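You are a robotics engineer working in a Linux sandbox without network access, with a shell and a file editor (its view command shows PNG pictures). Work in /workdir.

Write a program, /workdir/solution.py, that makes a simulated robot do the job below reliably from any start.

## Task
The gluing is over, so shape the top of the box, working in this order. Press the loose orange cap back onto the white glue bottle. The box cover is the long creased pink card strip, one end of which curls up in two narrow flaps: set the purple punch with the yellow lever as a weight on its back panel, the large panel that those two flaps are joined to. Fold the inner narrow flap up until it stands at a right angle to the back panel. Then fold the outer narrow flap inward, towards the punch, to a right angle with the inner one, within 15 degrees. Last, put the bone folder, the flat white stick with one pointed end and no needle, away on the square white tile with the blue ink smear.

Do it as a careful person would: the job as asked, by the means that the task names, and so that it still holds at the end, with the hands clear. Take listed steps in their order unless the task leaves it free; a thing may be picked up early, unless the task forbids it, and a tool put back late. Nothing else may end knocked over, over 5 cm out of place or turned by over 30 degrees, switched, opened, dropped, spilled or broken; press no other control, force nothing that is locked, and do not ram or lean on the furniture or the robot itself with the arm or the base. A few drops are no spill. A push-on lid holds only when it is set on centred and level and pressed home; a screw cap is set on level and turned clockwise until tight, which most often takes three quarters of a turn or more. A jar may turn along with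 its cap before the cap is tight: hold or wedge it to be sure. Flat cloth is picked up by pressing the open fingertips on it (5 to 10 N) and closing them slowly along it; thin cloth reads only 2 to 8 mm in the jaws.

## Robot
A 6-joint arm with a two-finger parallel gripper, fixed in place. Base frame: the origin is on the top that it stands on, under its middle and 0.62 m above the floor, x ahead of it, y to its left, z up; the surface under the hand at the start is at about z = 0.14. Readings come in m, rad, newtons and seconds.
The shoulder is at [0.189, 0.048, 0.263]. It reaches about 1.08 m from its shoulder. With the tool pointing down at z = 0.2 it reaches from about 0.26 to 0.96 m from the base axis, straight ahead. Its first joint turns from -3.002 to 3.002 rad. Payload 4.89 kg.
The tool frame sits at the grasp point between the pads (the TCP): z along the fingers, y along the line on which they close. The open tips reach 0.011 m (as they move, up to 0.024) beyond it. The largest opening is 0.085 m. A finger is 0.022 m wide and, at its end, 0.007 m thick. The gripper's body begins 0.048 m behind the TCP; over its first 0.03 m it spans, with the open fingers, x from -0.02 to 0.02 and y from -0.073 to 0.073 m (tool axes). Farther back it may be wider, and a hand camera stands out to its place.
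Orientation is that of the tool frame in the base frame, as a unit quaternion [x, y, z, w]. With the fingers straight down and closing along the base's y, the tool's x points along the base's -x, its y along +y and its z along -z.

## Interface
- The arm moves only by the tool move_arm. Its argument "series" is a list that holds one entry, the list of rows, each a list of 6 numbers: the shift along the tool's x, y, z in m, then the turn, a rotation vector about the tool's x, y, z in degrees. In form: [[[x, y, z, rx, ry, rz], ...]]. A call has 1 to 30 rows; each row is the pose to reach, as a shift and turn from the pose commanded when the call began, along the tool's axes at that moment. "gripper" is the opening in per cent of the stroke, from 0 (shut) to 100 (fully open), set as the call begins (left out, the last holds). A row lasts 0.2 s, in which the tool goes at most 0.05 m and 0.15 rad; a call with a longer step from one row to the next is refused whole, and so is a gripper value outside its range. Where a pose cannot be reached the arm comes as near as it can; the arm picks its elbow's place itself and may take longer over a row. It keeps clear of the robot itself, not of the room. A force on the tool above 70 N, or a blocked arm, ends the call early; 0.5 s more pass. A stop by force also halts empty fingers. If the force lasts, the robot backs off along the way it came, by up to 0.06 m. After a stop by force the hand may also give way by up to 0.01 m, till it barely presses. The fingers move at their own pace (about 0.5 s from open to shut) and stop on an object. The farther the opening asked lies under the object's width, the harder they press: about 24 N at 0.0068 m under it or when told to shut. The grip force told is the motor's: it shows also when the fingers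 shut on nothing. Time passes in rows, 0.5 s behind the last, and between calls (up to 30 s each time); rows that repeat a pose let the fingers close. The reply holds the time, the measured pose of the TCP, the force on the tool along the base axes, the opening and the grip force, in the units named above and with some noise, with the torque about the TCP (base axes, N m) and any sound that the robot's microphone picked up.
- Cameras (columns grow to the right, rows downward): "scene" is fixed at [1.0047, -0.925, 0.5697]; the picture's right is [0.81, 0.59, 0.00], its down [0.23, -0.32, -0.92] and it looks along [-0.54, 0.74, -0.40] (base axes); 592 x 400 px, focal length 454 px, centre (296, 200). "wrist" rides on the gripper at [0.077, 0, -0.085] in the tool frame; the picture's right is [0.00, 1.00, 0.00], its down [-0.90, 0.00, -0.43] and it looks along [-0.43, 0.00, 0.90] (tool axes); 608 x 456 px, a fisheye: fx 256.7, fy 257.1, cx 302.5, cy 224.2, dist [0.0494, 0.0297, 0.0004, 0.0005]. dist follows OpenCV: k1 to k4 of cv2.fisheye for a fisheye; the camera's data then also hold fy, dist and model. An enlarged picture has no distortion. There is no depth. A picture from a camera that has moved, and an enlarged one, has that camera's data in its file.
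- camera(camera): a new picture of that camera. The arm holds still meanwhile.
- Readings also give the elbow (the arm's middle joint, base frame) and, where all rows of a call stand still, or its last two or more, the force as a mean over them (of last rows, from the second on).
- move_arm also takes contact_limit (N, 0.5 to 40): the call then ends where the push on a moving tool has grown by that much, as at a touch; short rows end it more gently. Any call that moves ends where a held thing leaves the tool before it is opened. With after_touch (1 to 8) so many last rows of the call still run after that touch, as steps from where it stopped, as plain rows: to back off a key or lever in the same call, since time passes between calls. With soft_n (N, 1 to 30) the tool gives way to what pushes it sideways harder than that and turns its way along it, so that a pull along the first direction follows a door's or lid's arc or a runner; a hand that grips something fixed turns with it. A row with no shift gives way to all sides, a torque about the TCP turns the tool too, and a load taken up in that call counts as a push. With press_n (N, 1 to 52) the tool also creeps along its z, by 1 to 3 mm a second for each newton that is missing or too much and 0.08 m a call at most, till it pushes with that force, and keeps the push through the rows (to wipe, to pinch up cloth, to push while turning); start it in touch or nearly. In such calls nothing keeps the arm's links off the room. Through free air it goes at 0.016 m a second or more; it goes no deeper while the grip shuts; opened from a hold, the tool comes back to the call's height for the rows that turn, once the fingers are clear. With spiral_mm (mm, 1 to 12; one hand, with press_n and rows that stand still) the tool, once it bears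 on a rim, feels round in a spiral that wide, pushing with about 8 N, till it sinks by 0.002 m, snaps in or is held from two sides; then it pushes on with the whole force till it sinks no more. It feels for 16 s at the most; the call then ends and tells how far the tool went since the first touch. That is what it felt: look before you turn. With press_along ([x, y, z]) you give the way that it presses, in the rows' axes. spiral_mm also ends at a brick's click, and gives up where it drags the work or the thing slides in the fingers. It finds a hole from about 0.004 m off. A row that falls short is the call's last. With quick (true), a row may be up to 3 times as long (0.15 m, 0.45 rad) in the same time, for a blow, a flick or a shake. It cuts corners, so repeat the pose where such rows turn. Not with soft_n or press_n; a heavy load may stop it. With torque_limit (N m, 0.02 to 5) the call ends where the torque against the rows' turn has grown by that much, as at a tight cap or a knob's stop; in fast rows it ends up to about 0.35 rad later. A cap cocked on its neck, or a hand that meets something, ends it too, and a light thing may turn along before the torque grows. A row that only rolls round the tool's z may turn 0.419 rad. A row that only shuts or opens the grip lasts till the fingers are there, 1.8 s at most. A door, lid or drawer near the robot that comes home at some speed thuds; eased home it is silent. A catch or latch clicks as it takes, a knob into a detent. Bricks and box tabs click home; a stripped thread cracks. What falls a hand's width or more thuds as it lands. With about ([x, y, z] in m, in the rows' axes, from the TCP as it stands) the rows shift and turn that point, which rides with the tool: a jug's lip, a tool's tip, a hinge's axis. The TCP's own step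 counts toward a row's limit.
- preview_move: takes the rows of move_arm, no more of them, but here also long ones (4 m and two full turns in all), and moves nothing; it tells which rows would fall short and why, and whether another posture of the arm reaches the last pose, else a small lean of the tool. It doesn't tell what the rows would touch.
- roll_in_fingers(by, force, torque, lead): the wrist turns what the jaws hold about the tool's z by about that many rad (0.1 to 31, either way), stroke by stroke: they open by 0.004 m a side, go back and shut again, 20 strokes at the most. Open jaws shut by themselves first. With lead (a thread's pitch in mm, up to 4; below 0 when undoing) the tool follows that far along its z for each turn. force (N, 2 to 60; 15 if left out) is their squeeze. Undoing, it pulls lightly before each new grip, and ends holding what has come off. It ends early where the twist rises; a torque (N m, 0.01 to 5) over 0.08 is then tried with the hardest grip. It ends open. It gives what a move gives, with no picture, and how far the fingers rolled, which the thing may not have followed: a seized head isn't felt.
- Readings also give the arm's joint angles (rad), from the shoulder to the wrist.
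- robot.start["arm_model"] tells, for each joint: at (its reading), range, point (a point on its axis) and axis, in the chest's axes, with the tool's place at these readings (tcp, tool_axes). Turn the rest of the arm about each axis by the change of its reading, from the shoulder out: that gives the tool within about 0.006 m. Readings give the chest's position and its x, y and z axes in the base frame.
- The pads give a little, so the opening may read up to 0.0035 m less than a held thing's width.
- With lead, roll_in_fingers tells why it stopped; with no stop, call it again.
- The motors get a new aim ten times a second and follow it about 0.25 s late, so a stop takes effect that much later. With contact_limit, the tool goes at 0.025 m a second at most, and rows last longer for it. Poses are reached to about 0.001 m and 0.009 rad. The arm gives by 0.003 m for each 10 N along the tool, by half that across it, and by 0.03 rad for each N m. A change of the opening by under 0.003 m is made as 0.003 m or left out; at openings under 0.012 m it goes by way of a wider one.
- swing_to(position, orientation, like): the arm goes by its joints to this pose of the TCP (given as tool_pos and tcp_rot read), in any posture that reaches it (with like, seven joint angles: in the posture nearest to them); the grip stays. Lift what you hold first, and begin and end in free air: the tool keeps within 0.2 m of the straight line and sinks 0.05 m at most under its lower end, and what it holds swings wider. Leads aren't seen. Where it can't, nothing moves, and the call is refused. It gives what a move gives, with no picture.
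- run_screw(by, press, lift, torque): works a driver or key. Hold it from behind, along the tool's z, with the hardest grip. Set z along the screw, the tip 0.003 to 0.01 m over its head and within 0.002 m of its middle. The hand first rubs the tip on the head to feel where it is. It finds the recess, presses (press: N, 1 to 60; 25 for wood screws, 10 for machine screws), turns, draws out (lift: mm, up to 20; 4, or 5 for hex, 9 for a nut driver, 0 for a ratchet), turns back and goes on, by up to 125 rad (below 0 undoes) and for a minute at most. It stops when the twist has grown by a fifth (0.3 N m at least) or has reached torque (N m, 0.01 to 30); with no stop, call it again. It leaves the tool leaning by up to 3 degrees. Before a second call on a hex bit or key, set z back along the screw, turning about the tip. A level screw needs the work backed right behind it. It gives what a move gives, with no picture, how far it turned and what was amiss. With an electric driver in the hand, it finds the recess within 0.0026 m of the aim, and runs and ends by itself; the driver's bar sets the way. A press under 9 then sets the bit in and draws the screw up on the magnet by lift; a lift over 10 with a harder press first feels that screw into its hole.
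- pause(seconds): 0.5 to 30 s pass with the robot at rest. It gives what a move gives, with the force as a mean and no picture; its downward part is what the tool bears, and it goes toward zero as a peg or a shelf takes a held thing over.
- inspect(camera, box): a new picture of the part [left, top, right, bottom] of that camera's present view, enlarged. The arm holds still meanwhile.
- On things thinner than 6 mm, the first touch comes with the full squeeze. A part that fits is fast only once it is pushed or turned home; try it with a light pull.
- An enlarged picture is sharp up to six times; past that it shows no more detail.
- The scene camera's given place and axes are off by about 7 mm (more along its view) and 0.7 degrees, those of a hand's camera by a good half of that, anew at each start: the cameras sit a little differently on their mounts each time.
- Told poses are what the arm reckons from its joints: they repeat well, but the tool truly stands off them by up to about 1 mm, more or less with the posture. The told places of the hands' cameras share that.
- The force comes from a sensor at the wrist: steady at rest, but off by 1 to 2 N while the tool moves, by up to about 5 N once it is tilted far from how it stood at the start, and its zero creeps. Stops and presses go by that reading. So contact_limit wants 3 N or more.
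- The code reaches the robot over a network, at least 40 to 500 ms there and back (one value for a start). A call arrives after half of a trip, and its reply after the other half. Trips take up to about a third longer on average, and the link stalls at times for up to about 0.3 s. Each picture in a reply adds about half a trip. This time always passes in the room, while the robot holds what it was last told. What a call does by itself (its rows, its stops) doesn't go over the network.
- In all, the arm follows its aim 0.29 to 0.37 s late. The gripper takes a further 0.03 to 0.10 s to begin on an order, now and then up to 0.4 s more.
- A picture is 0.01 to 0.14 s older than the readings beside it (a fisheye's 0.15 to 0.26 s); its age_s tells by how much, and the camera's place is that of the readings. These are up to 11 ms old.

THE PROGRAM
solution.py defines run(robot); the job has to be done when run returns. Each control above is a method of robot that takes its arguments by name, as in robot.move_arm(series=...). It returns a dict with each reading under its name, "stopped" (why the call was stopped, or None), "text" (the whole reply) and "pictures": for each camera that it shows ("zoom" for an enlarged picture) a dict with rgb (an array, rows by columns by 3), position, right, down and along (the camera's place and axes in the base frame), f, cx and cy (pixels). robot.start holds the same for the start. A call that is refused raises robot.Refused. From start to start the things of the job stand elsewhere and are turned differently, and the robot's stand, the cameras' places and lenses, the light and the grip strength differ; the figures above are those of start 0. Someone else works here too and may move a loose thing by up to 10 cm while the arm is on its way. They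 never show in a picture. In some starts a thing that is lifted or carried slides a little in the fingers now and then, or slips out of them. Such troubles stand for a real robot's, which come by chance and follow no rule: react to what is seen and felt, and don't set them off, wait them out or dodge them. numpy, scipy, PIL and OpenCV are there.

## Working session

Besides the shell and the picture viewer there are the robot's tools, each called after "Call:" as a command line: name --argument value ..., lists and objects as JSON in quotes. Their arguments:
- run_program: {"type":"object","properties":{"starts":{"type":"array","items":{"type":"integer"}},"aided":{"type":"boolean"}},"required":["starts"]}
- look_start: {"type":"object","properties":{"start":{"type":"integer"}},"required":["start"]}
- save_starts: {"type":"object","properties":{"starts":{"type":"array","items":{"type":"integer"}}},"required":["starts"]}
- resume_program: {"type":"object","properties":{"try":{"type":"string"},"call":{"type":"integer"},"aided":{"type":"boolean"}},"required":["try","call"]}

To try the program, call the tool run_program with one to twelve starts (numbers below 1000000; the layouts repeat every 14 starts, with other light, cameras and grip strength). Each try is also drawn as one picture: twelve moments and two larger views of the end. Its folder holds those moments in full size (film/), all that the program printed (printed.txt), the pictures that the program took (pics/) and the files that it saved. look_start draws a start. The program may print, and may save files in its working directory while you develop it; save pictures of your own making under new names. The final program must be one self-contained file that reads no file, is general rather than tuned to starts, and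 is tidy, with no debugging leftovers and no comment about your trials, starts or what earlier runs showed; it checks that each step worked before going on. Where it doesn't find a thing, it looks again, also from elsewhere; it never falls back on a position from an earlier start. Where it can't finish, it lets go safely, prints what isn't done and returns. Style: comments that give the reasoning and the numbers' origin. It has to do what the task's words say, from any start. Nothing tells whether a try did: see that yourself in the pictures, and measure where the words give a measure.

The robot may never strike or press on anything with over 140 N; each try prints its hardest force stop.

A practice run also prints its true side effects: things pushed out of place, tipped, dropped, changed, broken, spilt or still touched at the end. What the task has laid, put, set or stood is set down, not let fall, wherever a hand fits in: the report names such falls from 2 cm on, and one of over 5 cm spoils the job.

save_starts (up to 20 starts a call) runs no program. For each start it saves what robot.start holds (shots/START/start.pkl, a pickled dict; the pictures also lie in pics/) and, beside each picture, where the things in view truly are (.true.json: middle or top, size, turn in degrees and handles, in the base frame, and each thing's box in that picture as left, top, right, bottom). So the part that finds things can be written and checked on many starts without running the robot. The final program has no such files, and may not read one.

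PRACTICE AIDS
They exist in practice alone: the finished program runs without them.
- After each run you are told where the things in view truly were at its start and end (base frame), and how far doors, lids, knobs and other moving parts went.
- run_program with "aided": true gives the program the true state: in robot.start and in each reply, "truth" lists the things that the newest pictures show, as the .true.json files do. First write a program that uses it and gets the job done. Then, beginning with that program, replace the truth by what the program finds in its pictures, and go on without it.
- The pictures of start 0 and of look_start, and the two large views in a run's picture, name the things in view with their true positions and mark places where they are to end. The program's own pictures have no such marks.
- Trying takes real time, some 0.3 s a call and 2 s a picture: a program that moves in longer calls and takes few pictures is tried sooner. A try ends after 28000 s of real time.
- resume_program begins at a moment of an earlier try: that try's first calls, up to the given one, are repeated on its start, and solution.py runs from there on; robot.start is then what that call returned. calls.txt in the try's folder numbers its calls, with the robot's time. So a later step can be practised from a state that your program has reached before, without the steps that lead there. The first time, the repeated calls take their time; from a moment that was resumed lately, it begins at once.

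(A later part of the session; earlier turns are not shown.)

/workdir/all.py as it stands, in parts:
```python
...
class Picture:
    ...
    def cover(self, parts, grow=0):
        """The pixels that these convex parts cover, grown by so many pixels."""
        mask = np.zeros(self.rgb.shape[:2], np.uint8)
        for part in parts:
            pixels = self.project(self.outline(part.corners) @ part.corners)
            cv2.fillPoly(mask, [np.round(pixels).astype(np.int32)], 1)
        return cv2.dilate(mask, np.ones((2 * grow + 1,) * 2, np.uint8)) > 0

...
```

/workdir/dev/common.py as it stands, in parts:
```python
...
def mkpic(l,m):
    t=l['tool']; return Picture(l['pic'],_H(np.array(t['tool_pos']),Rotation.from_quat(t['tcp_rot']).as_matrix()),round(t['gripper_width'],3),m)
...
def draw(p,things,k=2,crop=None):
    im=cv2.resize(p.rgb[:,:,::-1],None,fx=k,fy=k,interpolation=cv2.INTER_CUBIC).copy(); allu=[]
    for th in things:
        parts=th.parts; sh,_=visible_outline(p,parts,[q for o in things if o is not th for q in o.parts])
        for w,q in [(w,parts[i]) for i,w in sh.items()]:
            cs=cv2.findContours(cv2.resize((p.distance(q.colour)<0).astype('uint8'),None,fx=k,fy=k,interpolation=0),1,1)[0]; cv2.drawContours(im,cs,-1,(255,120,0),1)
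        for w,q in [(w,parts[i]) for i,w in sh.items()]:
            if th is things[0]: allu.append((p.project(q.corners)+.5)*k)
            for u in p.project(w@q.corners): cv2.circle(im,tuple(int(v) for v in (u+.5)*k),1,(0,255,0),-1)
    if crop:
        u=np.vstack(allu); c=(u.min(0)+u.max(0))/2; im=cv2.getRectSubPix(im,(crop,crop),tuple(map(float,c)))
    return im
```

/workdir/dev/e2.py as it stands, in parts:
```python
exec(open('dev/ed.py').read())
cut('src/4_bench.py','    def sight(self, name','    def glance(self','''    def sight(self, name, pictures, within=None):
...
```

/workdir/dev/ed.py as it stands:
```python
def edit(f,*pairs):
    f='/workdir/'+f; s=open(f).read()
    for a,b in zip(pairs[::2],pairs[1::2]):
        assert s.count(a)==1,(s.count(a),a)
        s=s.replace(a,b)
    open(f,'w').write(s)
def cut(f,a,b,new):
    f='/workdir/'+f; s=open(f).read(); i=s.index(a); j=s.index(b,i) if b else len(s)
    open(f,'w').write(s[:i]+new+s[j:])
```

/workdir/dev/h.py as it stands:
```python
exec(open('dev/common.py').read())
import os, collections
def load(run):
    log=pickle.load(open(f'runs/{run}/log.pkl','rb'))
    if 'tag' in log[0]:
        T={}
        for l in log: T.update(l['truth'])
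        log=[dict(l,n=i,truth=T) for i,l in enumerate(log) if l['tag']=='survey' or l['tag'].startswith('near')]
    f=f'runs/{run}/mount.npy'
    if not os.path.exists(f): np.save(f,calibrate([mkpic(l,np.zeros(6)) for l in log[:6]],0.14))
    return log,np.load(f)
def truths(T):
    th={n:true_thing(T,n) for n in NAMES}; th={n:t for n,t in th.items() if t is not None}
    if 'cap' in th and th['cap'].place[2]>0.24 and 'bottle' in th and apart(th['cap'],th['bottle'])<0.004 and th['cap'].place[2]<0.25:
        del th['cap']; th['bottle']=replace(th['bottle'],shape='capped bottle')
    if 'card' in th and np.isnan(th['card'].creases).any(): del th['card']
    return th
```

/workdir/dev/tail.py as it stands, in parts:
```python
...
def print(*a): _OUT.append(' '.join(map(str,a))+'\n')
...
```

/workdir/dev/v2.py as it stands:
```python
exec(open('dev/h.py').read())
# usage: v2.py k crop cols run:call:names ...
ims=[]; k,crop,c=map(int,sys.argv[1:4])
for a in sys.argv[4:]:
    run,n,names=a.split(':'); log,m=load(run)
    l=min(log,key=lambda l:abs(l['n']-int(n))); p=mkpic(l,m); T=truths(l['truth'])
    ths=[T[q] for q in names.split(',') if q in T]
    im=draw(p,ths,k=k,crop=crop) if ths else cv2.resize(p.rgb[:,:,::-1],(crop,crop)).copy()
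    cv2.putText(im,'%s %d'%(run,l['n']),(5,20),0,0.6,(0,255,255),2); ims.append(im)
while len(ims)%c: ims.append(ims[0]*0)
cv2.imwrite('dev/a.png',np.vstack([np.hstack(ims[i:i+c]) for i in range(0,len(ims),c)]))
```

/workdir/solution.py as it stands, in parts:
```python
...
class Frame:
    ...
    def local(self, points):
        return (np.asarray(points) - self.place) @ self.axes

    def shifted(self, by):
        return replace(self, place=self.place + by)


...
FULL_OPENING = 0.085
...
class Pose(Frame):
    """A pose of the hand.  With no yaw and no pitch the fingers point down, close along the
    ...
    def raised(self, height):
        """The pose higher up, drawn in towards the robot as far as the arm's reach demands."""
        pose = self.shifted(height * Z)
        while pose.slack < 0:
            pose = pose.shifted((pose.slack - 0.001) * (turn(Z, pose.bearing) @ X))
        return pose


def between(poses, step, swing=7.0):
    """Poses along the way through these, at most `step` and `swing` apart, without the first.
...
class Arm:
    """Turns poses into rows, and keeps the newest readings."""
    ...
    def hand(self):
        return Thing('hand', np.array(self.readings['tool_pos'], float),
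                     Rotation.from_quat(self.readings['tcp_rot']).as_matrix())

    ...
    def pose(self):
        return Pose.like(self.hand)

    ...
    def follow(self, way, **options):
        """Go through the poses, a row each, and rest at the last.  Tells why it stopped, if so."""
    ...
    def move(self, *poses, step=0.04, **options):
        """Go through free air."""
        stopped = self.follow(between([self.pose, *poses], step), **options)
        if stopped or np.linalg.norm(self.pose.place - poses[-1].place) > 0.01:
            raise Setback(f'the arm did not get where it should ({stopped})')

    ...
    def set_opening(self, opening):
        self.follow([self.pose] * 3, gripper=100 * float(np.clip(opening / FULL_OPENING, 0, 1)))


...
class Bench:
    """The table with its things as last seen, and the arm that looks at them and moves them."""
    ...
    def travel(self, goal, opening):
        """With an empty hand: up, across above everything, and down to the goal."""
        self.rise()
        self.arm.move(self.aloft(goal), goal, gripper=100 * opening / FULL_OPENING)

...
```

View /workdir/dev/a.png

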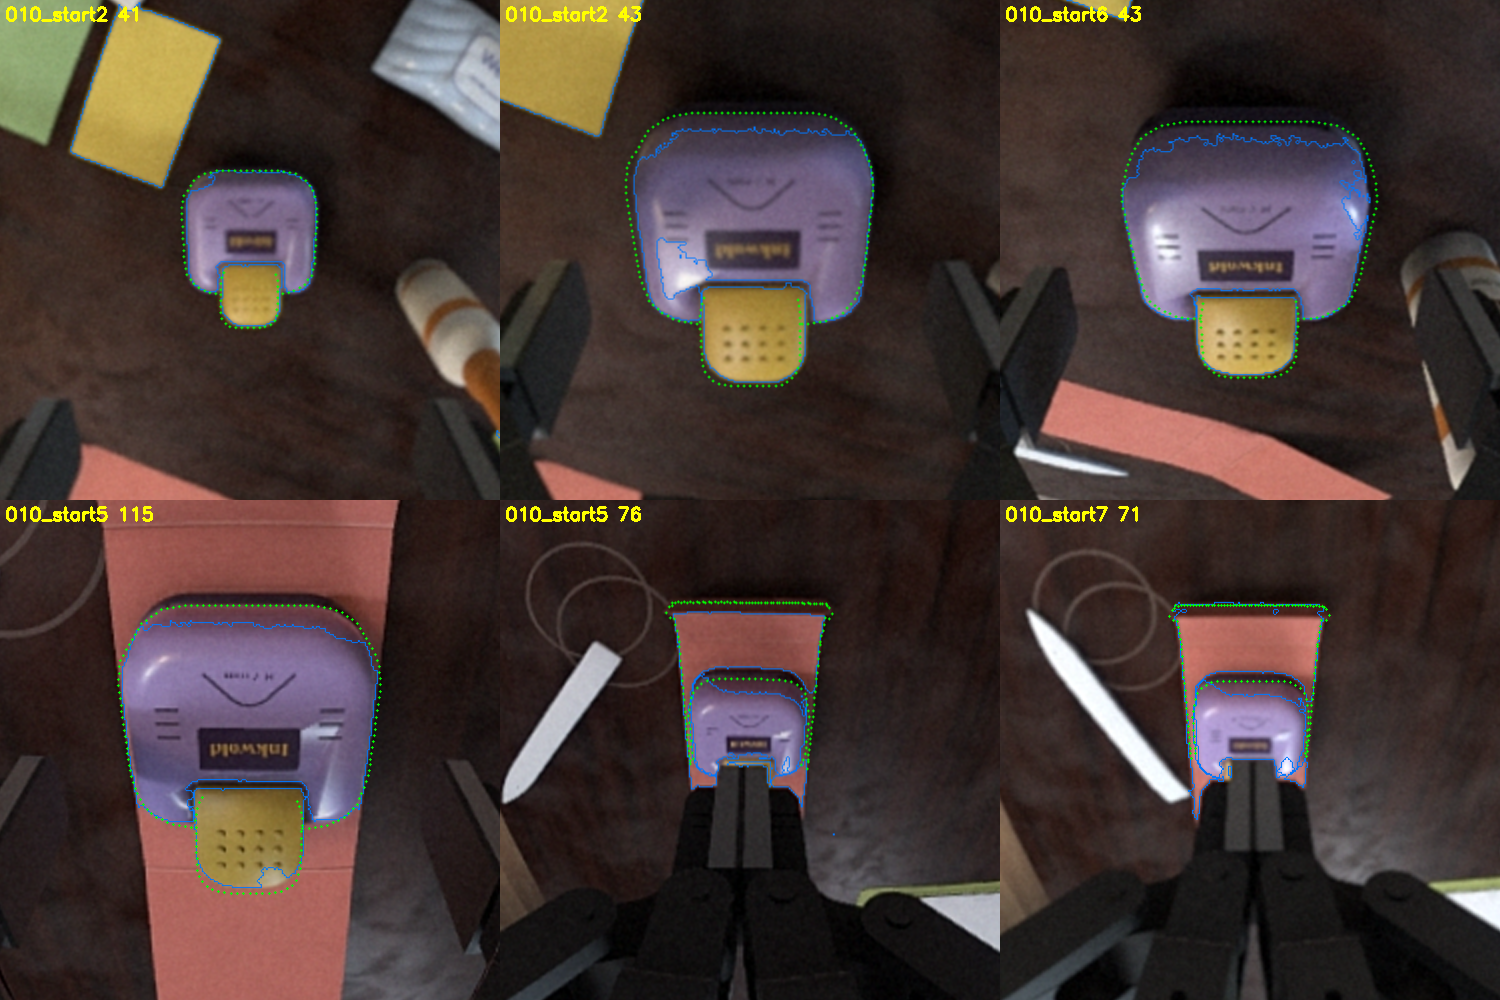

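```bash
cd /workdir && cat > dev/t8.py <<'E'
exec(open('dev/h.py').read())
np.set_printoptions(precision=2,suppress=True,linewidth=200)
for run in sorted(glob.glob('runs/01*')+glob.glob('runs/009*')):
    run=run[5:]; log,m=load(run); A=[];B=[]
    for l in log:
        T=truths(l['truth'])
        if 'punch' not in T or T['punch'].place[2]>0.143: continue
        p=mkpic(l,m); d=np.linalg.norm(T['punch'].place-p.eye)
        if d>0.3: continue
        pa=T['punch'].parts
        ins=cv2.erode(p.cover(pa[:1]).astype('uint8'),np.ones((5,5)))>0; ins&=~p.cover(pa[1:2],4)&p.clear
        out=p.cover(pa,25)&~p.cover(pa,6)&p.clear&p.masks['bare']
        g=cv2.GaussianBlur(p.rgb.astype('f4'),(0,0),1.0)
        A.append(g[ins&(g.max(-1)<70)&(g.max(-1)>30)]); B.append(g[out])
    A=np.vstack(A);B=np.vstack(B)
    f=lambda v:(v[:,2]-v[:,1])/(v.sum(1)/3+10)
    print(run,len(A),'shade',np.median(A,0),'b-g',np.percentile(f(A),[5,25,50]),'table',np.median(B,0),np.percentile(f(B),[50,95,99,99.9]))
E
python3 dev/t8.py; python3 dev/v2.py 3 500 3 010_start5:71:card,punch 010_start5:73:card,punch 010_start2:36:card 010_start2:3:card 010_start2:7:card 010_start2:11:card
```

```text
009_start1 5554 shade [53.09 40.1  56.76] b-g [0.09 0.2  0.28] table [51.27 35.68 32.46] [-0.06  0.04  0.07  0.09]
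009_start10 3310 shade [55.35 44.72 62.33] b-g [0.07 0.21 0.26] table [57.64 40.64 37.01] [-0.06  0.01  0.04  0.06]
009_start2 6920 shade [55.25 45.02 58.73] b-g [0.04 0.19 0.24] table [43.84 30.02 25.56] [-0.1  -0.02  0.02  0.04]
009_start3 4373 shade [51.63 40.07 58.12] b-g [0.14 0.23 0.28] table [43.32 31.06 28.27] [-0.06 -0.    0.11  0.17]
009_start4 2835 shade [52.57 42.41 63.91] b-g [0.1  0.22 0.3 ] table [46.28 34.85 31.63] [-0.06  0.01  0.04  0.08]
numpy/_core/fromnumeric.py:3860: RuntimeWarning: Mean of empty slice.
  return _methods._mean(a, axis=axis, dtype=dtype,
numpy/_core/_methods.py:136: RuntimeWarning: invalid value encountered in divide
  ret = um.true_divide(
Traceback (most recent call last):
  File "/workdir/dev/t8.py", line 17, in <module>
    print(run,len(A),'shade',np.median(A,0),'b-g',np.percentile(f(A),[5,25,50]),'table',np.median(B,0),np.percentile(f(B),[50,95,99,99.9]))
                                                  ~~~~~~~~~~~~~^^^^^^^^^^^^^^^^
IndexError: index -1 is out of bounds for axis 0 with size 0
```

View /workdir/dev/a.png

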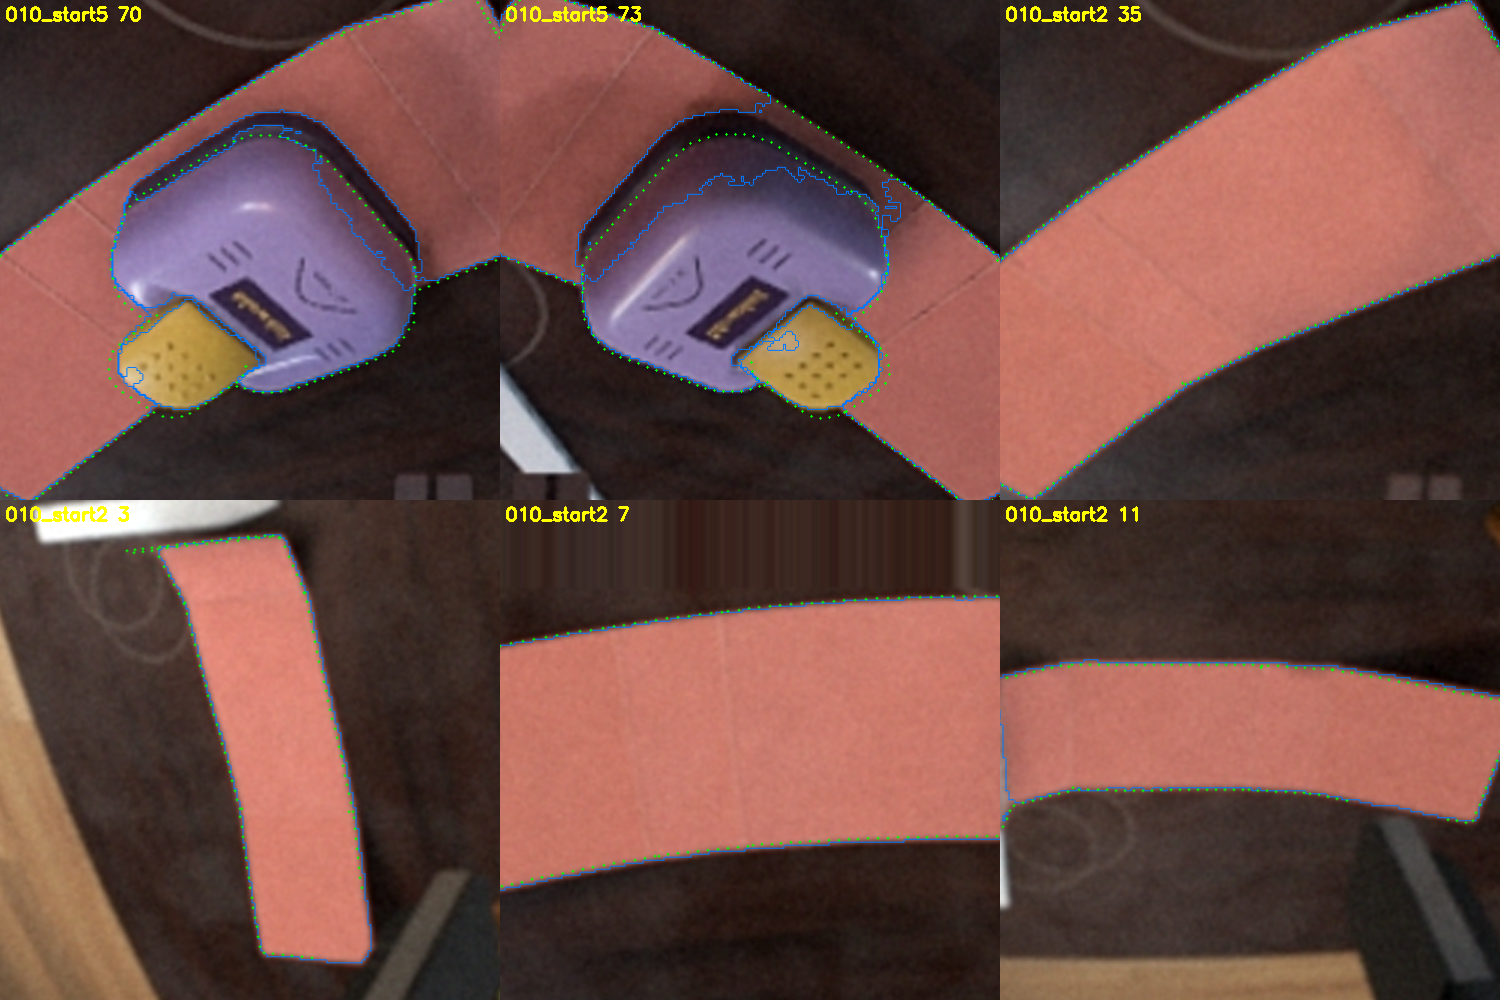

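```bash
cd /workdir && sed -i 's/        u=np.vstack(allu); c=/        u=np.vstack(allu[3:5] if things[0].shape=="card" else allu); c=/' dev/common.py && python3 dev/v2.py 4 480 4 010_start5:71:card,punch 010_start5:73:card,punch 010_start2:36:card 010_start2:38:card 010_start2:3:card 010_start2:5:card 010_start2:7:card 010_start2:13:card 010_start5:139:card,punch 010_start5:141:card,punch 010_start5:151:card,punch 010_start5:153:card,punch
```

```text
(no output)
```

View /workdir/dev/a.png

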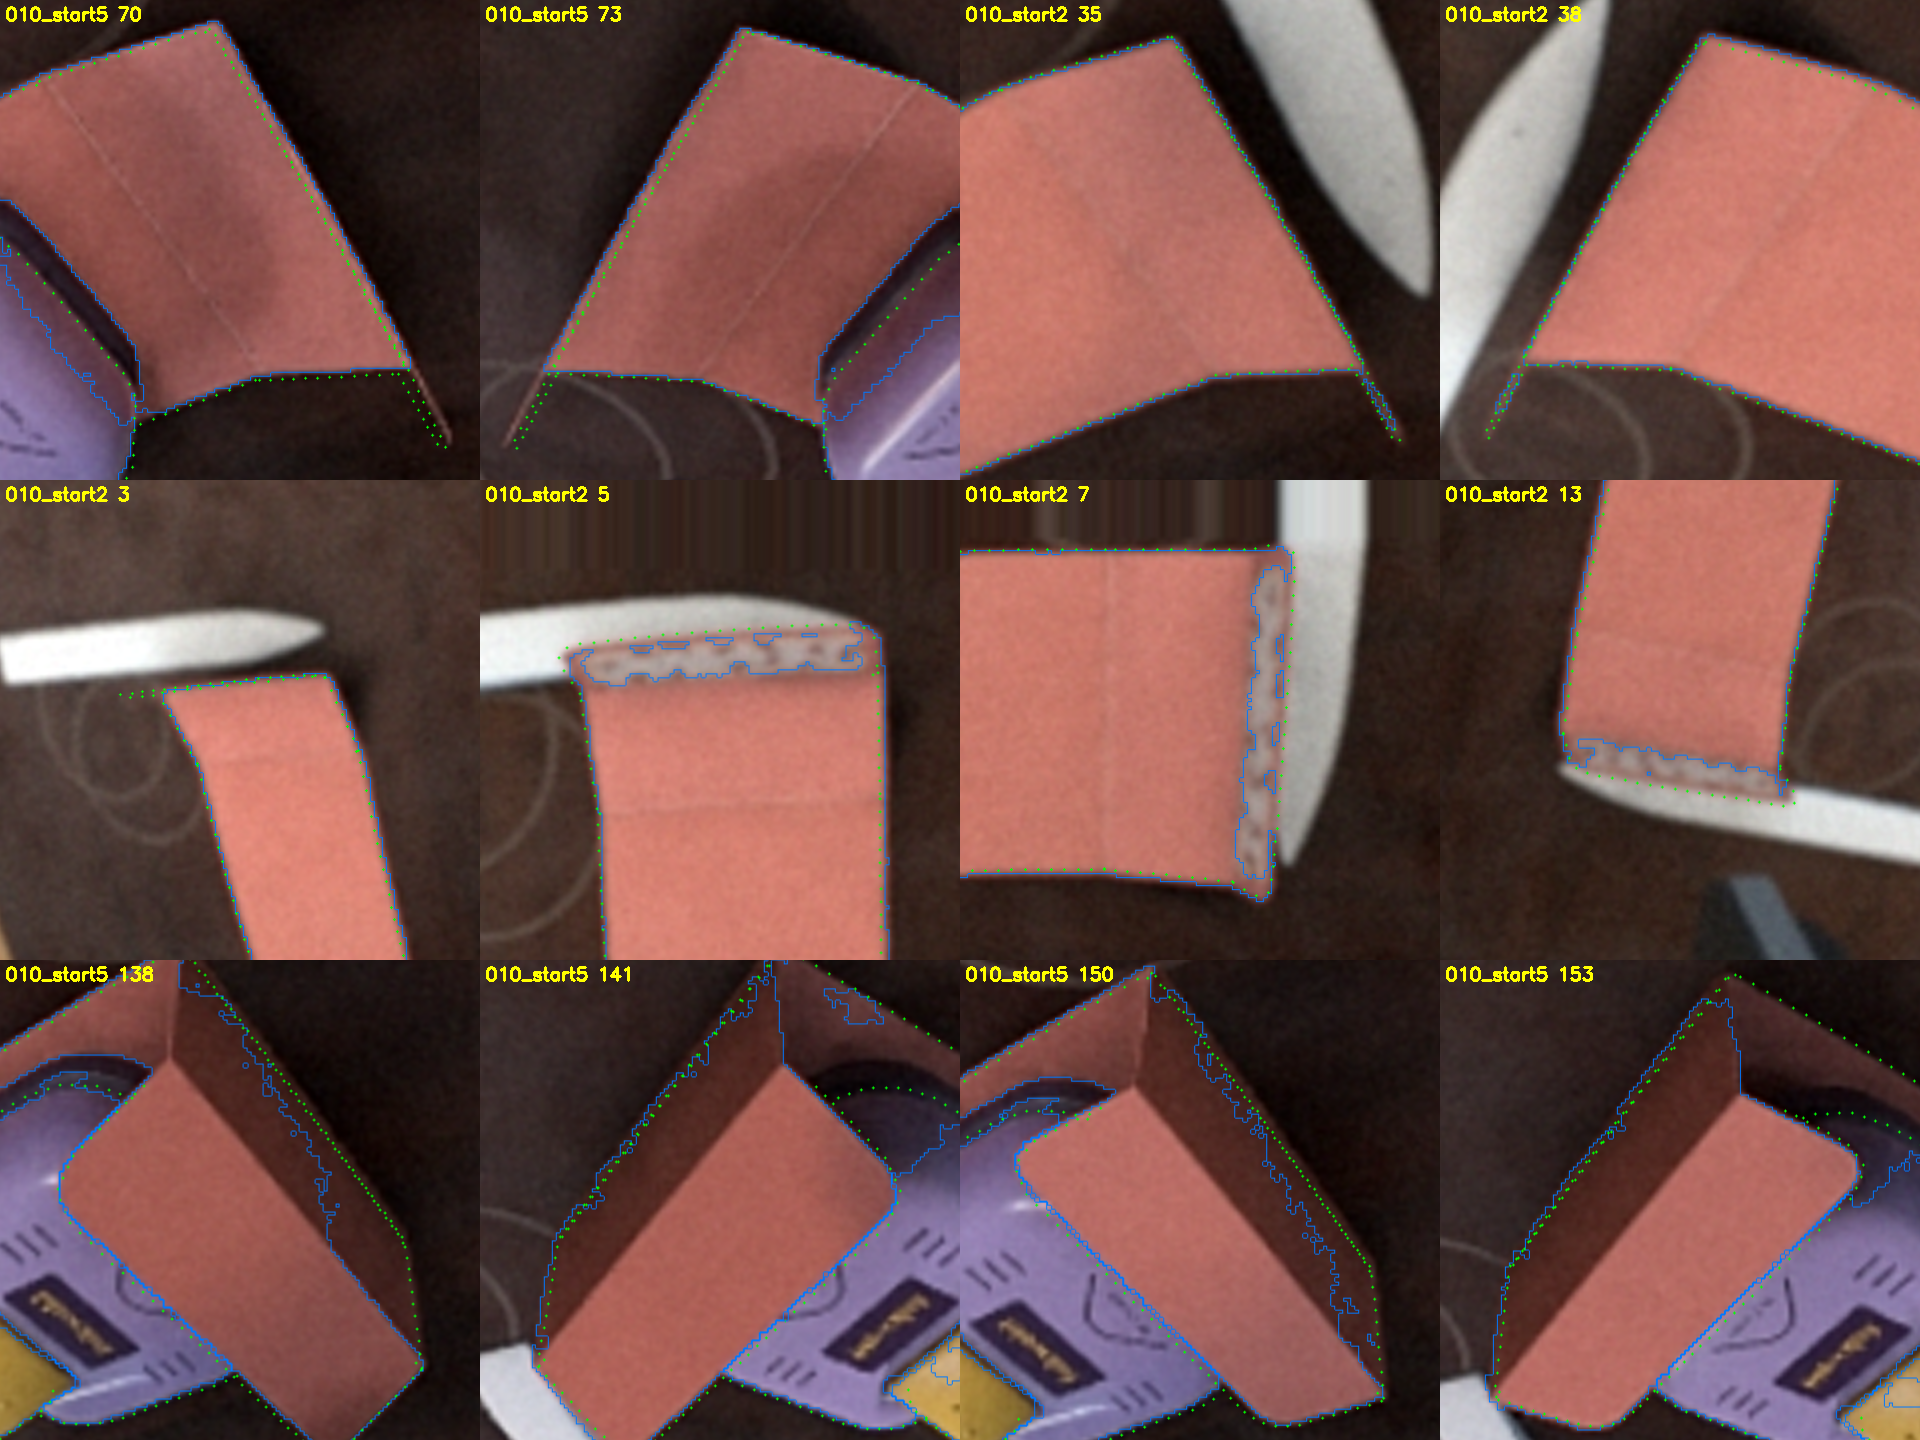

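```bash
cd /workdir && sed -n 120,128p runs/010_start2/calls.txt | cut -c1-200; cat src/*.py > solution.py; cat >> solution.py <<'E'

def run(robot):
    arm=Arm(robot); start=arm.pose
    def show():
        r=arm.readings; t=[t for t in r.get('truth',[]) if t['name']=='corner punch']
        print(r['time_s'],r['gripper_width'],r['gripper_force'],r['ft_force'],t and (np.round(arm.hand.local(t[0]['centre'])*1e3,1).tolist(),t[0].get('tilt')),r['stopped'])
    show()
    for k in range(1,9):
        arm.follow([start.shifted(np.array([0.001,-0.018,0])*k)]); show()
        if arm.readings['stopped']: break
E
```

```text
120 331.7 s camera
121 334.4 s move_arm
122 337.6 s move_arm
123 339.5 s move_arm
124 341.8 s move_arm
125 344.4 s move_arm
126 346.3 s move_arm
127 348.4 s move_arm
128 351.4 s move_arm
```

Call:
resume_program --try "010_start2" --call 124 --aided true

```text
start 2: the program ran to its end; ended at 348 s after 4 calls; force stops 0; side effects: none; picture: runs/011_start2/film.png
truly, at the start (base frame, m): glue bottle middle [0.738, -0.22, 0.206], turned -10.0 degrees; corner punch middle [0.631, -0.233, 0.155], turned -153.0 degrees; box cover back panel top [0.65, -0.47, 0.141], turned 90.0 degrees; box top flap middle [0.588, -0.47, 0.147], turned to 21.9 degrees (shut 90.0, open 0.0); flowered closing flap middle [0.569, -0.47, 0.166], turned to 57.0 degrees (shut 90.0, open 0.0); bone folder middle [0.553, -0.523, 0.143], turned 88.0 degrees; ink mixing tile middle [0.484, -0.094, 0.144], turned -13.0 degrees; corner punch lever middle [0.643, -0.257, 0.174], turned to -0.0 degrees (shut 0.0, open 30.0); gift card blank middle [0.547, -0.196, 0.14], turned 4.0 degrees; gift card blank middle [0.479, -0.2, 0.14], turned 1.0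 degrees; cork piercing mat middle [0.41, -0.335, 0.143], turned 2.0 degrees; gift card blank middle [0.411, -0.196, 0.14], turned -3.0 degrees; box cover middle [0.65, -0.47, 0.14], turned 90.0 degrees; gift card blank middle [0.343, -0.2, 0.14], turned 2.0 degrees; wet wipe pack middle [0.722, -0.102, 0.15]; glue bottle cap middle [0.8, -0.35, 0.155], turned 0.0 degrees
truly, at the end (base frame, m): glue bottle middle [0.74, -0.218, 0.206], turned -10.0 degrees; corner punch middle [0.648, -0.41, 0.156], turned -96.0 degrees; box cover back panel top [0.65, -0.47, 0.141], turned 90.0 degrees; box top flap middle [0.588, -0.47, 0.147], turned to 21.9 degrees (shut 90.0, open 0.0); flowered closing flap middle [0.569, -0.47, 0.166], turned to 57.0 degrees (shut 90.0, open 0.0); bone folder middle [0.553, -0.523, 0.143], turned 88.0 degrees; ink mixing tile middle [0.484, -0.094, 0.144], turned -13.0 degrees; corner punch lever middle [0.675, -0.412, 0.174], turned to -0.0 degrees (shut 0.0, open 30.0); box cover middle [0.65, -0.47, 0.14], turned 90.0 degrees; box bottom flap middle [0.713, -0.47, 0.142], turned to 5.4 degrees (shut 90.0, open 0.0); box front flap middle [0.775, -0.47, 0.157], turned to 12.0 degrees (shut 90.0, open 0.0); glue bottle cap middle [0.74, -0.218, 0.262], turned 0.0 degrees; gift card blank middle [0.547, -0.196, 0.14], turned 4.0 degrees; cork piercing mat middle [0.41, -0.335, 0.143], turned 2.0 degrees; gift card blank middle [0.479, -0.2, 0.14], turned 1.0 degrees; wet wipe pack middle [0.722, -0.102, 0.15]
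truly, parts that move: box top flap turns from 90 (shut) to 0 (open) degrees: 21.9 at the start, 21.9 to 21.9 on the way, 21.9 at the end; flowered closing flap turns from 90 (shut) to 0 (open) degrees: 57 at the start, 57 to 57 on the way, 57 at the end; corner punch lever turns from 0 (shut) to 30 (open) degrees: -0 at the start, -0 to -0 on the way, -0 at the end; box front flap turns from 90 (shut) to 0 (open) degrees: 12 at the start, 12 to 12 on the way, 12 at the end; box bottom flap turns from 90 (shut) to 0 (open) degrees: 5.4 at the start, 5.4 to 5.4 on the way, 5.4 at the end
341.8 0.0684 41.0 [0.0, 0.3, -1.8] ([3.6, -0.4, 5.3], 1) None
343.3 0.0684 40.6 [0.2, 0.6, -1.7] ([3.8, -0.1, 5.0], 0) None
344.8 0.0684 40.7 [0.4, 0.5, -1.6] ([3.6, -0.2, 4.9], 1) None
346.4 0.0684 40.7 [0.2, 0.6, -1.4] ([3.5, -0.2, 5.2], 0) None
347.9 0.0572 0.0 [0.4, 0.5, -0.1] ([1.3, -6.3, 44.6], 1) stopped in row 2: the held thing left the tool; the commanded pose is now the measured one
```

```bash
cd /workdir && cat dev/t5.py; sed -i "s/glob.glob('runs\/01\*')/glob.glob('runs\/010*')/" dev/t8.py; python3 dev/t5.py '010*' 2>&1 | tail -30;  cat src/*.py > solution.py; cat >> solution.py <<'E'

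import pickle
def run(robot):
    b=Bench(robot); arm=b.arm; start=arm.pose; L=[]
    def cap(): 
        t=[t for t in arm.readings.get('truth',[]) if t['name']=='glue bottle cap']; return t and t[0]
    arm.move(start.raised(0.12)); 
    arm.follow(between([arm.pose,arm.pose.shifted(np.array([-0.03,0.03,0]))],0.02),gripper=60)
    for k in range(3):
        arm.follow([arm.pose]*5); print(arm.readings['time_s'],cap())
    c=np.array(cap()['centre'])
    for yaw,pitch,h in [(0,0,0.19),(0,0,0.07),(0,-30,0.07),(90,0,0.07),(-90,0,0.07),(140,0,0.07),(-170,0,0.07),(45,-20,0.07),(-45,-20,0.07)]:
        p=Pose(c+h*Z,yaw,pitch).raised(0)
        b.travel(p,FULL_OPENING); r=robot.camera(camera='wrist'); print(cap())
        L.append(dict(n=len(L),pic=r['pictures']['wrist'],truth={t['name']:t for t in r['truth']},tool={q:arm.readings[q] for q in('tool_pos','tcp_rot','gripper_width')}))
    pickle.dump(L,open('log.pkl','wb'))
E
```

```text
exec(open('dev/h.py').read())
R=collections.defaultdict(list); rng=np.random.default_rng(0); t0=time.time()
runs=sorted(os.path.basename(os.path.dirname(f)) for p in sys.argv[1:] for f in glob.glob(f'runs/{p}/log.pkl'))
for run in runs:
    log,m=load(run)
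    for l in log[:22]:
        p=mkpic(l,m); th=truths(l['truth'])
        if any(t.place[2]>0.15 for t in th.values()): continue
        for n,t in th.items():
            if np.linalg.norm(t.place-p.eye)>0.36: continue
            r=fit(t.shifted(np.r_[rng.normal(0,0.002,2),0]),[p],on_table(n),[o for k,o in th.items() if k!=n])
            if r.in_view>0.6: R[n].append((r.score,apart(r.thing,t)*1e3,run,l['n']))
for n,v in R.items():
    s=np.array([x[:2] for x in v]); print('%-7s'%n,len(v),'score',np.round(np.percentile(s[:,0],[0,2,10,50]),2),'err',np.round(np.percentile(s[:,1],[50,90,100]),1),[(x[2][2:],x[3]) for x in sorted(v)[:3]])
print('%.0fs'%(time.time()-t0))
cap     19 score [0.95 0.96 0.97 0.97] err [1.4 1.8 2. ] [('0_start5', 15), ('0_start7', 15), ('0_start7', 5)]
punch   78 score [0.41 0.46 0.55 0.85] err [ 1.2  2.2 10.6] [('0_start2', 43), ('0_start5', 57), ('0_start10', 59)]
card    72 score [0.66 0.76 0.83 0.97] err [1.3 2.1 2.5] [('0_start6', 54), ('0_start7', 63), ('0_start2', 57)]
bottle  45 score [0.51 0.55 0.73 0.89] err [1.3 1.9 2.2] [('0_start6', 9), ('0_start7', 11), ('0_start9', 9)]
folder  35 score [0.74 0.78 0.86 0.96] err [1.3 3.1 4.7] [('0_start10', 56), ('0_start10', 35), ('0_start10', 69)]
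tile    7 score [0.98 0.98 0.98 0.99] err [1.7 2.3 2.3] [('0_start5', 9), ('0_start5', 42), ('0_start10', 41)]
48s
```

Call:
resume_program --try "010_start10" --call 21 --aided true

```text
start 10: the program ran to its end; ended at 129 s after 33 calls; force stops 0; side effects: none; picture: runs/012_start10/film.png
truly, at the start (base frame, m): glue bottle middle [0.765, -0.254, 0.206], turned -4.0 degrees; corner punch middle [0.663, -0.249, 0.155], turned 180.0 degrees; box cover back panel top [0.65, -0.47, 0.141], turned 90.0 degrees; box top flap middle [0.588, -0.47, 0.147], turned to 21.9 degrees (shut 90.0, open 0.0); flowered closing flap middle [0.569, -0.47, 0.166], turned to 57.0 degrees (shut 90.0, open 0.0); bone folder middle [0.842, -0.576, 0.143], turned 53.0 degrees; ink mixing tile middle [0.482, -0.094, 0.144], turned -179.0 degrees; cork piercing mat middle [0.41, -0.335, 0.143], turned 2.0 degrees; gift card blank middle [0.343, -0.2, 0.14], turned 2.0 degrees; gift card blank middle [0.411, -0.196, 0.14], turned -3.0 degrees; gift card blank middle [0.479, -0.2, 0.14], turned 1.0 degrees
truly, at the end (base frame, m): glue bottle middle [0.765, -0.254, 0.206], turned -4.0 degrees; corner punch middle [0.663, -0.249, 0.155], turned 180.0 degrees; box cover back panel top [0.65, -0.47, 0.141], turned 90.0 degrees; box top flap middle [0.588, -0.47, 0.147], turned to 21.9 degrees (shut 90.0, open 0.0); flowered closing flap middle [0.569, -0.47, 0.166], turned to 57.0 degrees (shut 90.0, open 0.0); bone folder middle [0.842, -0.576, 0.143], turned 53.0 degrees; ink mixing tile middle [0.482, -0.094, 0.144], turned -179.0 degrees; glue bottle cap middle [0.799, -0.348, 0.155], turned 0.0 degrees; box front flap middle [0.775,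 -0.47, 0.157], turned to 12.0 degrees (shut 90.0, open 0.0); corner punch lever middle [0.663, -0.276, 0.174], turned to -0.0 degrees (shut 0.0, open 30.0); box bottom flap middle [0.713, -0.47, 0.142], turned to 5.4 degrees (shut 90.0, open 0.0); box cover middle [0.65, -0.47, 0.14], turned 90.0 degrees; paper scrap middle [0.788, -0.141, 0.141], its own corners [[0.782, -0.15, 0.143], [0.796, -0.148, 0.141], [0.794, -0.132, 0.142], [0.78, -0.134, 0.141]], 100% lying open; wet wipe pack middle [0.722, -0.102, 0.15]; gift card blank middle [0.547, -0.196, 0.14], turned 4.0 degrees; word sticker middle [0.814, -0.041, 0.153], turned -19.0 degrees
truly, parts that move: box top flap turns from 90 (shut) to 0 (open) degrees: 21.9 at the start, 21.9 to 21.9 on the way, 21.9 at the end; flowered closing flap turns from 90 (shut) to 0 (open) degrees: 57 at the start, 57 to 57 on the way, 57 at the end; corner punch lever turns from 0 (shut) to 30 (open) degrees: -0 at the start, -0 to -0 on the way, -0 at the end; box front flap turns from 90 (shut) to 0 (open) degrees: 12 at the start, 12 to 12 on the way, 12 at the end; box bottom flap turns from 90 (shut) to 0 (open) degrees: 5.4 at the start, 5.4 to 5.4 on the way, 5.4 at the end; spray button slides from 0 (shut) to 6 (open) mm: -0 at the start, -0 to -0 on the way, -0 at the end
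66.3 {'name': 'glue bottle cap', 'centre': [0.799, -0.348, 0.155], 'size': [0.017, 0.017, 0.03], 'yaw': 0.0, 'tilt': 0, 'foot_top_z': [0.14, 0.17]}
68.1 {'name': 'glue bottle cap', 'centre': [0.799, -0.348, 0.155], 'size': [0.017, 0.017, 0.03], 'yaw': 0.0, 'tilt': 0, 'foot_top_z': [0.14, 0.17]}
69.9 {'name': 'glue bottle cap', 'centre': [0.799, -0.348, 0.155], 'size': [0.017, 0.017, 0.03], 'yaw': 0.0, 'tilt': 0, 'foot_top_z': [0.14, 0.17]}
{'name': 'glue bottle cap', 'centre': [0.799, -0.348, 0.155], 'size': [0.017, 0.017, 0.03], 'yaw': 0.0, 'tilt': 0, 'foot_top_z': [0.14, 0.17]}
{'name': 'glue bottle cap', 'centre': [0.799, -0.348, 0.155], 'size': [0.017, 0.017, 0.03], 'yaw': 0.0, 'tilt': 0, 'foot_top_z': [0.14, 0.17]}
{'name': 'glue bottle cap', 'centre': [0.799, -0.348, 0.155], 'size': [0.017, 0.017, 0.03], 'yaw': 0.0, 'tilt': 0, 'foot_top_z': [0.14, 0.17]}
{'name': 'glue bottle cap', 'centre': [0.799, -0.348, 0.155], 'size': [0.017, 0.017, 0.03], 'yaw': 0.0, 'tilt': 0, 'foot_top_z': [0.14, 0.17]}
{'name': 'glue bottle cap', 'centre': [0.799, -0.348, 0.155], 'size': [0.017, 0.017, 0.03], 'yaw': 0.0, 'tilt': 0, 'foot_top_z': [0.14, 0.17]}
{'name': 'glue bottle cap', 'centre': [0.799, -0.348, 0.155], 'size': [0.017, 0.017, 0.03], 'yaw': 0.0, 'tilt': 0, 'foot_top_z': [0.14, 0.17]}
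{'name': 'glue bottle cap', 'centre': [0.799, -0.348, 0.155], 'size': [0.017, 0.017, 0.03], 'yaw': 0.0, 'tilt': 0, 'foot_top_z': [0.14, 0.17]}
{'name': 'glue bottle cap', 'centre': [0.799, -0.348, 0.155], 'size': [0.017, 0.017, 0.03], 'yaw': 0.0, 'tilt': 0, 'foot_top_z': [0.14, 0.17]}
{'name': 'glue bottle cap', 'centre': [0.799, -0.348, 0.155], 'size': [0.017, 0.017, 0.03], 'yaw': 0.0, 'tilt': 0, 'foot_top_z': [0.14, 0.17]}
```

```bash
cd /workdir && python3 - <<'E'
exec(open('dev/ed.py').read())
edit('solution.py',"""    arm.move(start.raised(0.12)); 
    arm.follow(between([arm.pose,arm.pose.shifted(np.array([-0.03,0.03,0]))],0.02),gripper=60)""","""    arm.move(start.raised(0.06)); arm.move(replace(arm.pose,pitch=-55,yaw=20).shifted(np.array([-0.03,0,-0.02]))); arm.set_opening(0.05); print('released')""","print(cap())\n        L","cap()\n        L")
E
```

```text
(no output)
```

Call:
resume_program --try "010_start10" --call 21 --aided true

```text
start 10: the program crashed; ended at 105 s after 23 calls; force stops 0; side effects: none; picture: runs/013_start10/film.png
truly, at the start (base frame, m): glue bottle middle [0.765, -0.254, 0.206], turned -4.0 degrees; corner punch middle [0.663, -0.249, 0.155], turned 180.0 degrees; box cover back panel top [0.65, -0.47, 0.141], turned 90.0 degrees; box top flap middle [0.588, -0.47, 0.147], turned to 21.9 degrees (shut 90.0, open 0.0); flowered closing flap middle [0.569, -0.47, 0.166], turned to 57.0 degrees (shut 90.0, open 0.0); bone folder middle [0.842, -0.576, 0.143], turned 53.0 degrees; ink mixing tile middle [0.482, -0.094, 0.144], turned -179.0 degrees; cork piercing mat middle [0.41, -0.335, 0.143], turned 2.0 degrees; gift card blank middle [0.343, -0.2, 0.14], turned 2.0 degrees; gift card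 blank middle [0.411, -0.196, 0.14], turned -3.0 degrees; gift card blank middle [0.479, -0.2, 0.14], turned 1.0 degrees
truly, at the end (base frame, m): glue bottle middle [0.765, -0.254, 0.206], turned -4.0 degrees; corner punch middle [0.663, -0.249, 0.155], turned 180.0 degrees; box cover back panel top [0.65, -0.47, 0.141], turned 90.0 degrees; box top flap middle [0.588, -0.47, 0.147], turned to 21.9 degrees (shut 90.0, open 0.0); flowered closing flap middle [0.569, -0.47, 0.166], turned to 57.0 degrees (shut 90.0, open 0.0); bone folder middle [0.842, -0.576, 0.143], turned 53.0 degrees; ink mixing tile middle [0.482, -0.094, 0.144], turned -179.0 degrees; glue bottle cap middle [0.733, -0.363, 0.155], turned -160.0 degrees; corner punch lever middle [0.663, -0.276, 0.174], turned to -0.0 degrees (shut 0.0, open 30.0); box front flap middle [0.775, -0.47, 0.157], turned to 12.0 degrees (shut 90.0, open 0.0); box bottom flap middle [0.713, -0.47, 0.142], turned to 5.4 degrees (shut 90.0, open 0.0); box cover middle [0.65, -0.47, 0.14], turned 90.0 degrees; spray bottle cap middle [0.822, -0.094, 0.246], turned 150.0 degrees; spray button middle [0.822, -0.094, 0.248], slid to -0.0 (shut 0.0, open 0.006); paper scrap middle [0.788, -0.141, 0.141], its own corners [[0.782, -0.15, 0.143], [0.796, -0.148, 0.141], [0.794, -0.132, 0.142], [0.78, -0.134, 0.141]], 100% lying open; gift card blank middle [0.547, -0.196, 0.14], turned 4.0 degrees
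truly, parts that move: box top flap turns from 90 (shut) to 0 (open) degrees: 21.9 at the start, 21.9 to 21.9 on the way, 21.9 at the end; flowered closing flap turns from 90 (shut) to 0 (open) degrees: 57 at the start, 57 to 57 on the way, 57 at the end; box front flap turns from 90 (shut) to 0 (open) degrees: 12 at the start, 12 to 12 on the way, 12 at the end; corner punch lever turns from 0 (shut) to 30 (open) degrees: -0 at the start, -0 to -0 on the way, -0 at the end; box bottom flap turns from 90 (shut) to 0 (open) degrees: 5.4 at the start, 5.4 to 5.4 on the way, 5.4 at the end; spray button slides from 0 (shut) to 6 (open) mm: -0 at the start, -0 to -0 on the way, -0 at the end
released
68.7 {'name': 'glue bottle cap', 'centre': [0.733, -0.363, 0.155], 'size': [0.017, 0.017, 0.03], 'yaw': -160.0, 'tilt': 180, 'foot_top_z': [0.14, 0.17]}
70.5 {'name': 'glue bottle cap', 'centre': [0.733, -0.363, 0.155], 'size': [0.017, 0.017, 0.03], 'yaw': -160.0, 'tilt': 180, 'foot_top_z': [0.14, 0.17]}
72.3 {'name': 'glue bottle cap', 'centre': [0.733, -0.363, 0.155], 'size': [0.017, 0.017, 0.03], 'yaw': -160.0, 'tilt': 180, 'foot_top_z': [0.14, 0.17]}
Traceback (most recent call last):
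  File "solution.py", line 1465, in run
    b.travel(p,FULL_OPENING); r=robot.camera(camera='wrist'); cap()
    ~~~~~~~~^^^^^^^^^^^^^^^^
  File "solution.py", line 922, in travel
    self.arm.move(self.aloft(goal), goal, gripper=100 * opening / FULL_OPENING)
    ~~~~~~~~~~~~~^^^^^^^^^^^^^^^^^^^^^^^^^^^^^^^^^^^^^^^^^^^^^^^^^^^^^^^^^^^^^^
  File "solution.py", line 691, in move
    raise Setback(f'the arm did not get where it should ({stopped})')
<run_path>.Setback: the arm did not get where it should (None)
```

```bash
cd /workdir && python3 - <<'E'
exec(open('dev/ed.py').read())
edit('solution.py',"(140,0,0.07),","(110,0,0.07),")
E
ls runs/013_start10/pics
```

```text
040_wrist.json
040_wrist.png
042_wrist.json
042_wrist.png
046_wrist.json
046_wrist.png
050_wrist.json
050_wrist.png
054_wrist.json
054_wrist.png
```

Call:
resume_program --try "010_start10" --call 21 --aided true

```text
start 10: the program ran to its end; ended at 133 s after 35 calls; force stops 0; side effects: none; picture: runs/014_start10/film.png
truly, at the start (base frame, m): glue bottle middle [0.765, -0.254, 0.206], turned -4.0 degrees; corner punch middle [0.663, -0.249, 0.155], turned 180.0 degrees; box cover back panel top [0.65, -0.47, 0.141], turned 90.0 degrees; box top flap middle [0.588, -0.47, 0.147], turned to 21.9 degrees (shut 90.0, open 0.0); flowered closing flap middle [0.569, -0.47, 0.166], turned to 57.0 degrees (shut 90.0, open 0.0); bone folder middle [0.842, -0.576, 0.143], turned 53.0 degrees; ink mixing tile middle [0.482, -0.094, 0.144], turned -179.0 degrees; cork piercing mat middle [0.41, -0.335, 0.143], turned 2.0 degrees; gift card blank middle [0.343, -0.2, 0.14], turned 2.0 degrees; gift card blank middle [0.411, -0.196, 0.14], turned -3.0 degrees; gift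 card blank middle [0.479, -0.2, 0.14], turned 1.0 degrees
truly, at the end (base frame, m): glue bottle middle [0.765, -0.254, 0.206], turned -4.0 degrees; corner punch middle [0.663, -0.249, 0.155], turned 180.0 degrees; box cover back panel top [0.65, -0.47, 0.141], turned 90.0 degrees; box top flap middle [0.588, -0.47, 0.147], turned to 21.9 degrees (shut 90.0, open 0.0); flowered closing flap middle [0.569, -0.47, 0.166], turned to 57.0 degrees (shut 90.0, open 0.0); bone folder middle [0.842, -0.576, 0.143], turned 53.0 degrees; ink mixing tile middle [0.482, -0.094, 0.144], turned -179.0 degrees; glue bottle cap middle [0.709, -0.371, 0.155], turned -160.0 degrees; corner punch lever middle [0.663, -0.276, 0.174], turned to -0.0 degrees (shut 0.0, open 30.0); box bottom flap middle [0.713, -0.47, 0.142], turned to 5.4 degrees (shut 90.0, open 0.0); box front flap middle [0.775, -0.47, 0.157], turned to 12.0 degrees (shut 90.0, open 0.0); box cover middle [0.65, -0.47, 0.14], turned 90.0 degrees; gift card blank middle [0.547, -0.196, 0.14], turned 4.0 degrees; paper scrap middle [0.788, -0.141, 0.141], its own corners [[0.782, -0.15, 0.143], [0.796, -0.148, 0.141], [0.794, -0.132, 0.142], [0.78, -0.134, 0.141]], 100% lying open; wet wipe pack middle [0.722, -0.102, 0.15]; gift card blank middle [0.479, -0.2, 0.14], turned 1.0 degrees
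truly, parts that move: box top flap turns from 90 (shut) to 0 (open) degrees: 21.9 at the start, 21.9 to 21.9 on the way, 21.9 at the end; flowered closing flap turns from 90 (shut) to 0 (open) degrees: 57 at the start, 57 to 57 on the way, 57 at the end; box front flap turns from 90 (shut) to 0 (open) degrees: 12 at the start, 12 to 12 on the way, 12 at the end; corner punch lever turns from 0 (shut) to 30 (open) degrees: -0 at the start, -0 to -0 on the way, -0 at the end; box bottom flap turns from 90 (shut) to 0 (open) degrees: 5.4 at the start, 5.4 to 5.4 on the way, 5.4 at the end; spray button slides from 0 (shut) to 6 (open) mm: -0 at the start, -0 to -0 on the way, -0 at the end
released
68.7 {'name': 'glue bottle cap', 'centre': [0.709, -0.371, 0.155], 'size': [0.017, 0.017, 0.03], 'yaw': -160.0, 'tilt': 180, 'foot_top_z': [0.14, 0.17]}
70.5 {'name': 'glue bottle cap', 'centre': [0.709, -0.371, 0.155], 'size': [0.017, 0.017, 0.03], 'yaw': -160.0, 'tilt': 180, 'foot_top_z': [0.14, 0.17]}
72.3 {'name': 'glue bottle cap', 'centre': [0.709, -0.371, 0.155], 'size': [0.017, 0.017, 0.03], 'yaw': -160.0, 'tilt': 180, 'foot_top_z': [0.14, 0.17]}
```

```bash
cd /workdir && python3 - <<'E'
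exec(open('dev/ed.py').read())
edit('solution.py',"pitch=-55,yaw=20).shifted(np.array([-0.03,0,-0.02]))","pitch=-45,yaw=20).shifted(np.array([-0.03,0,-0.085]))")
E
```

```text
(no output)
```

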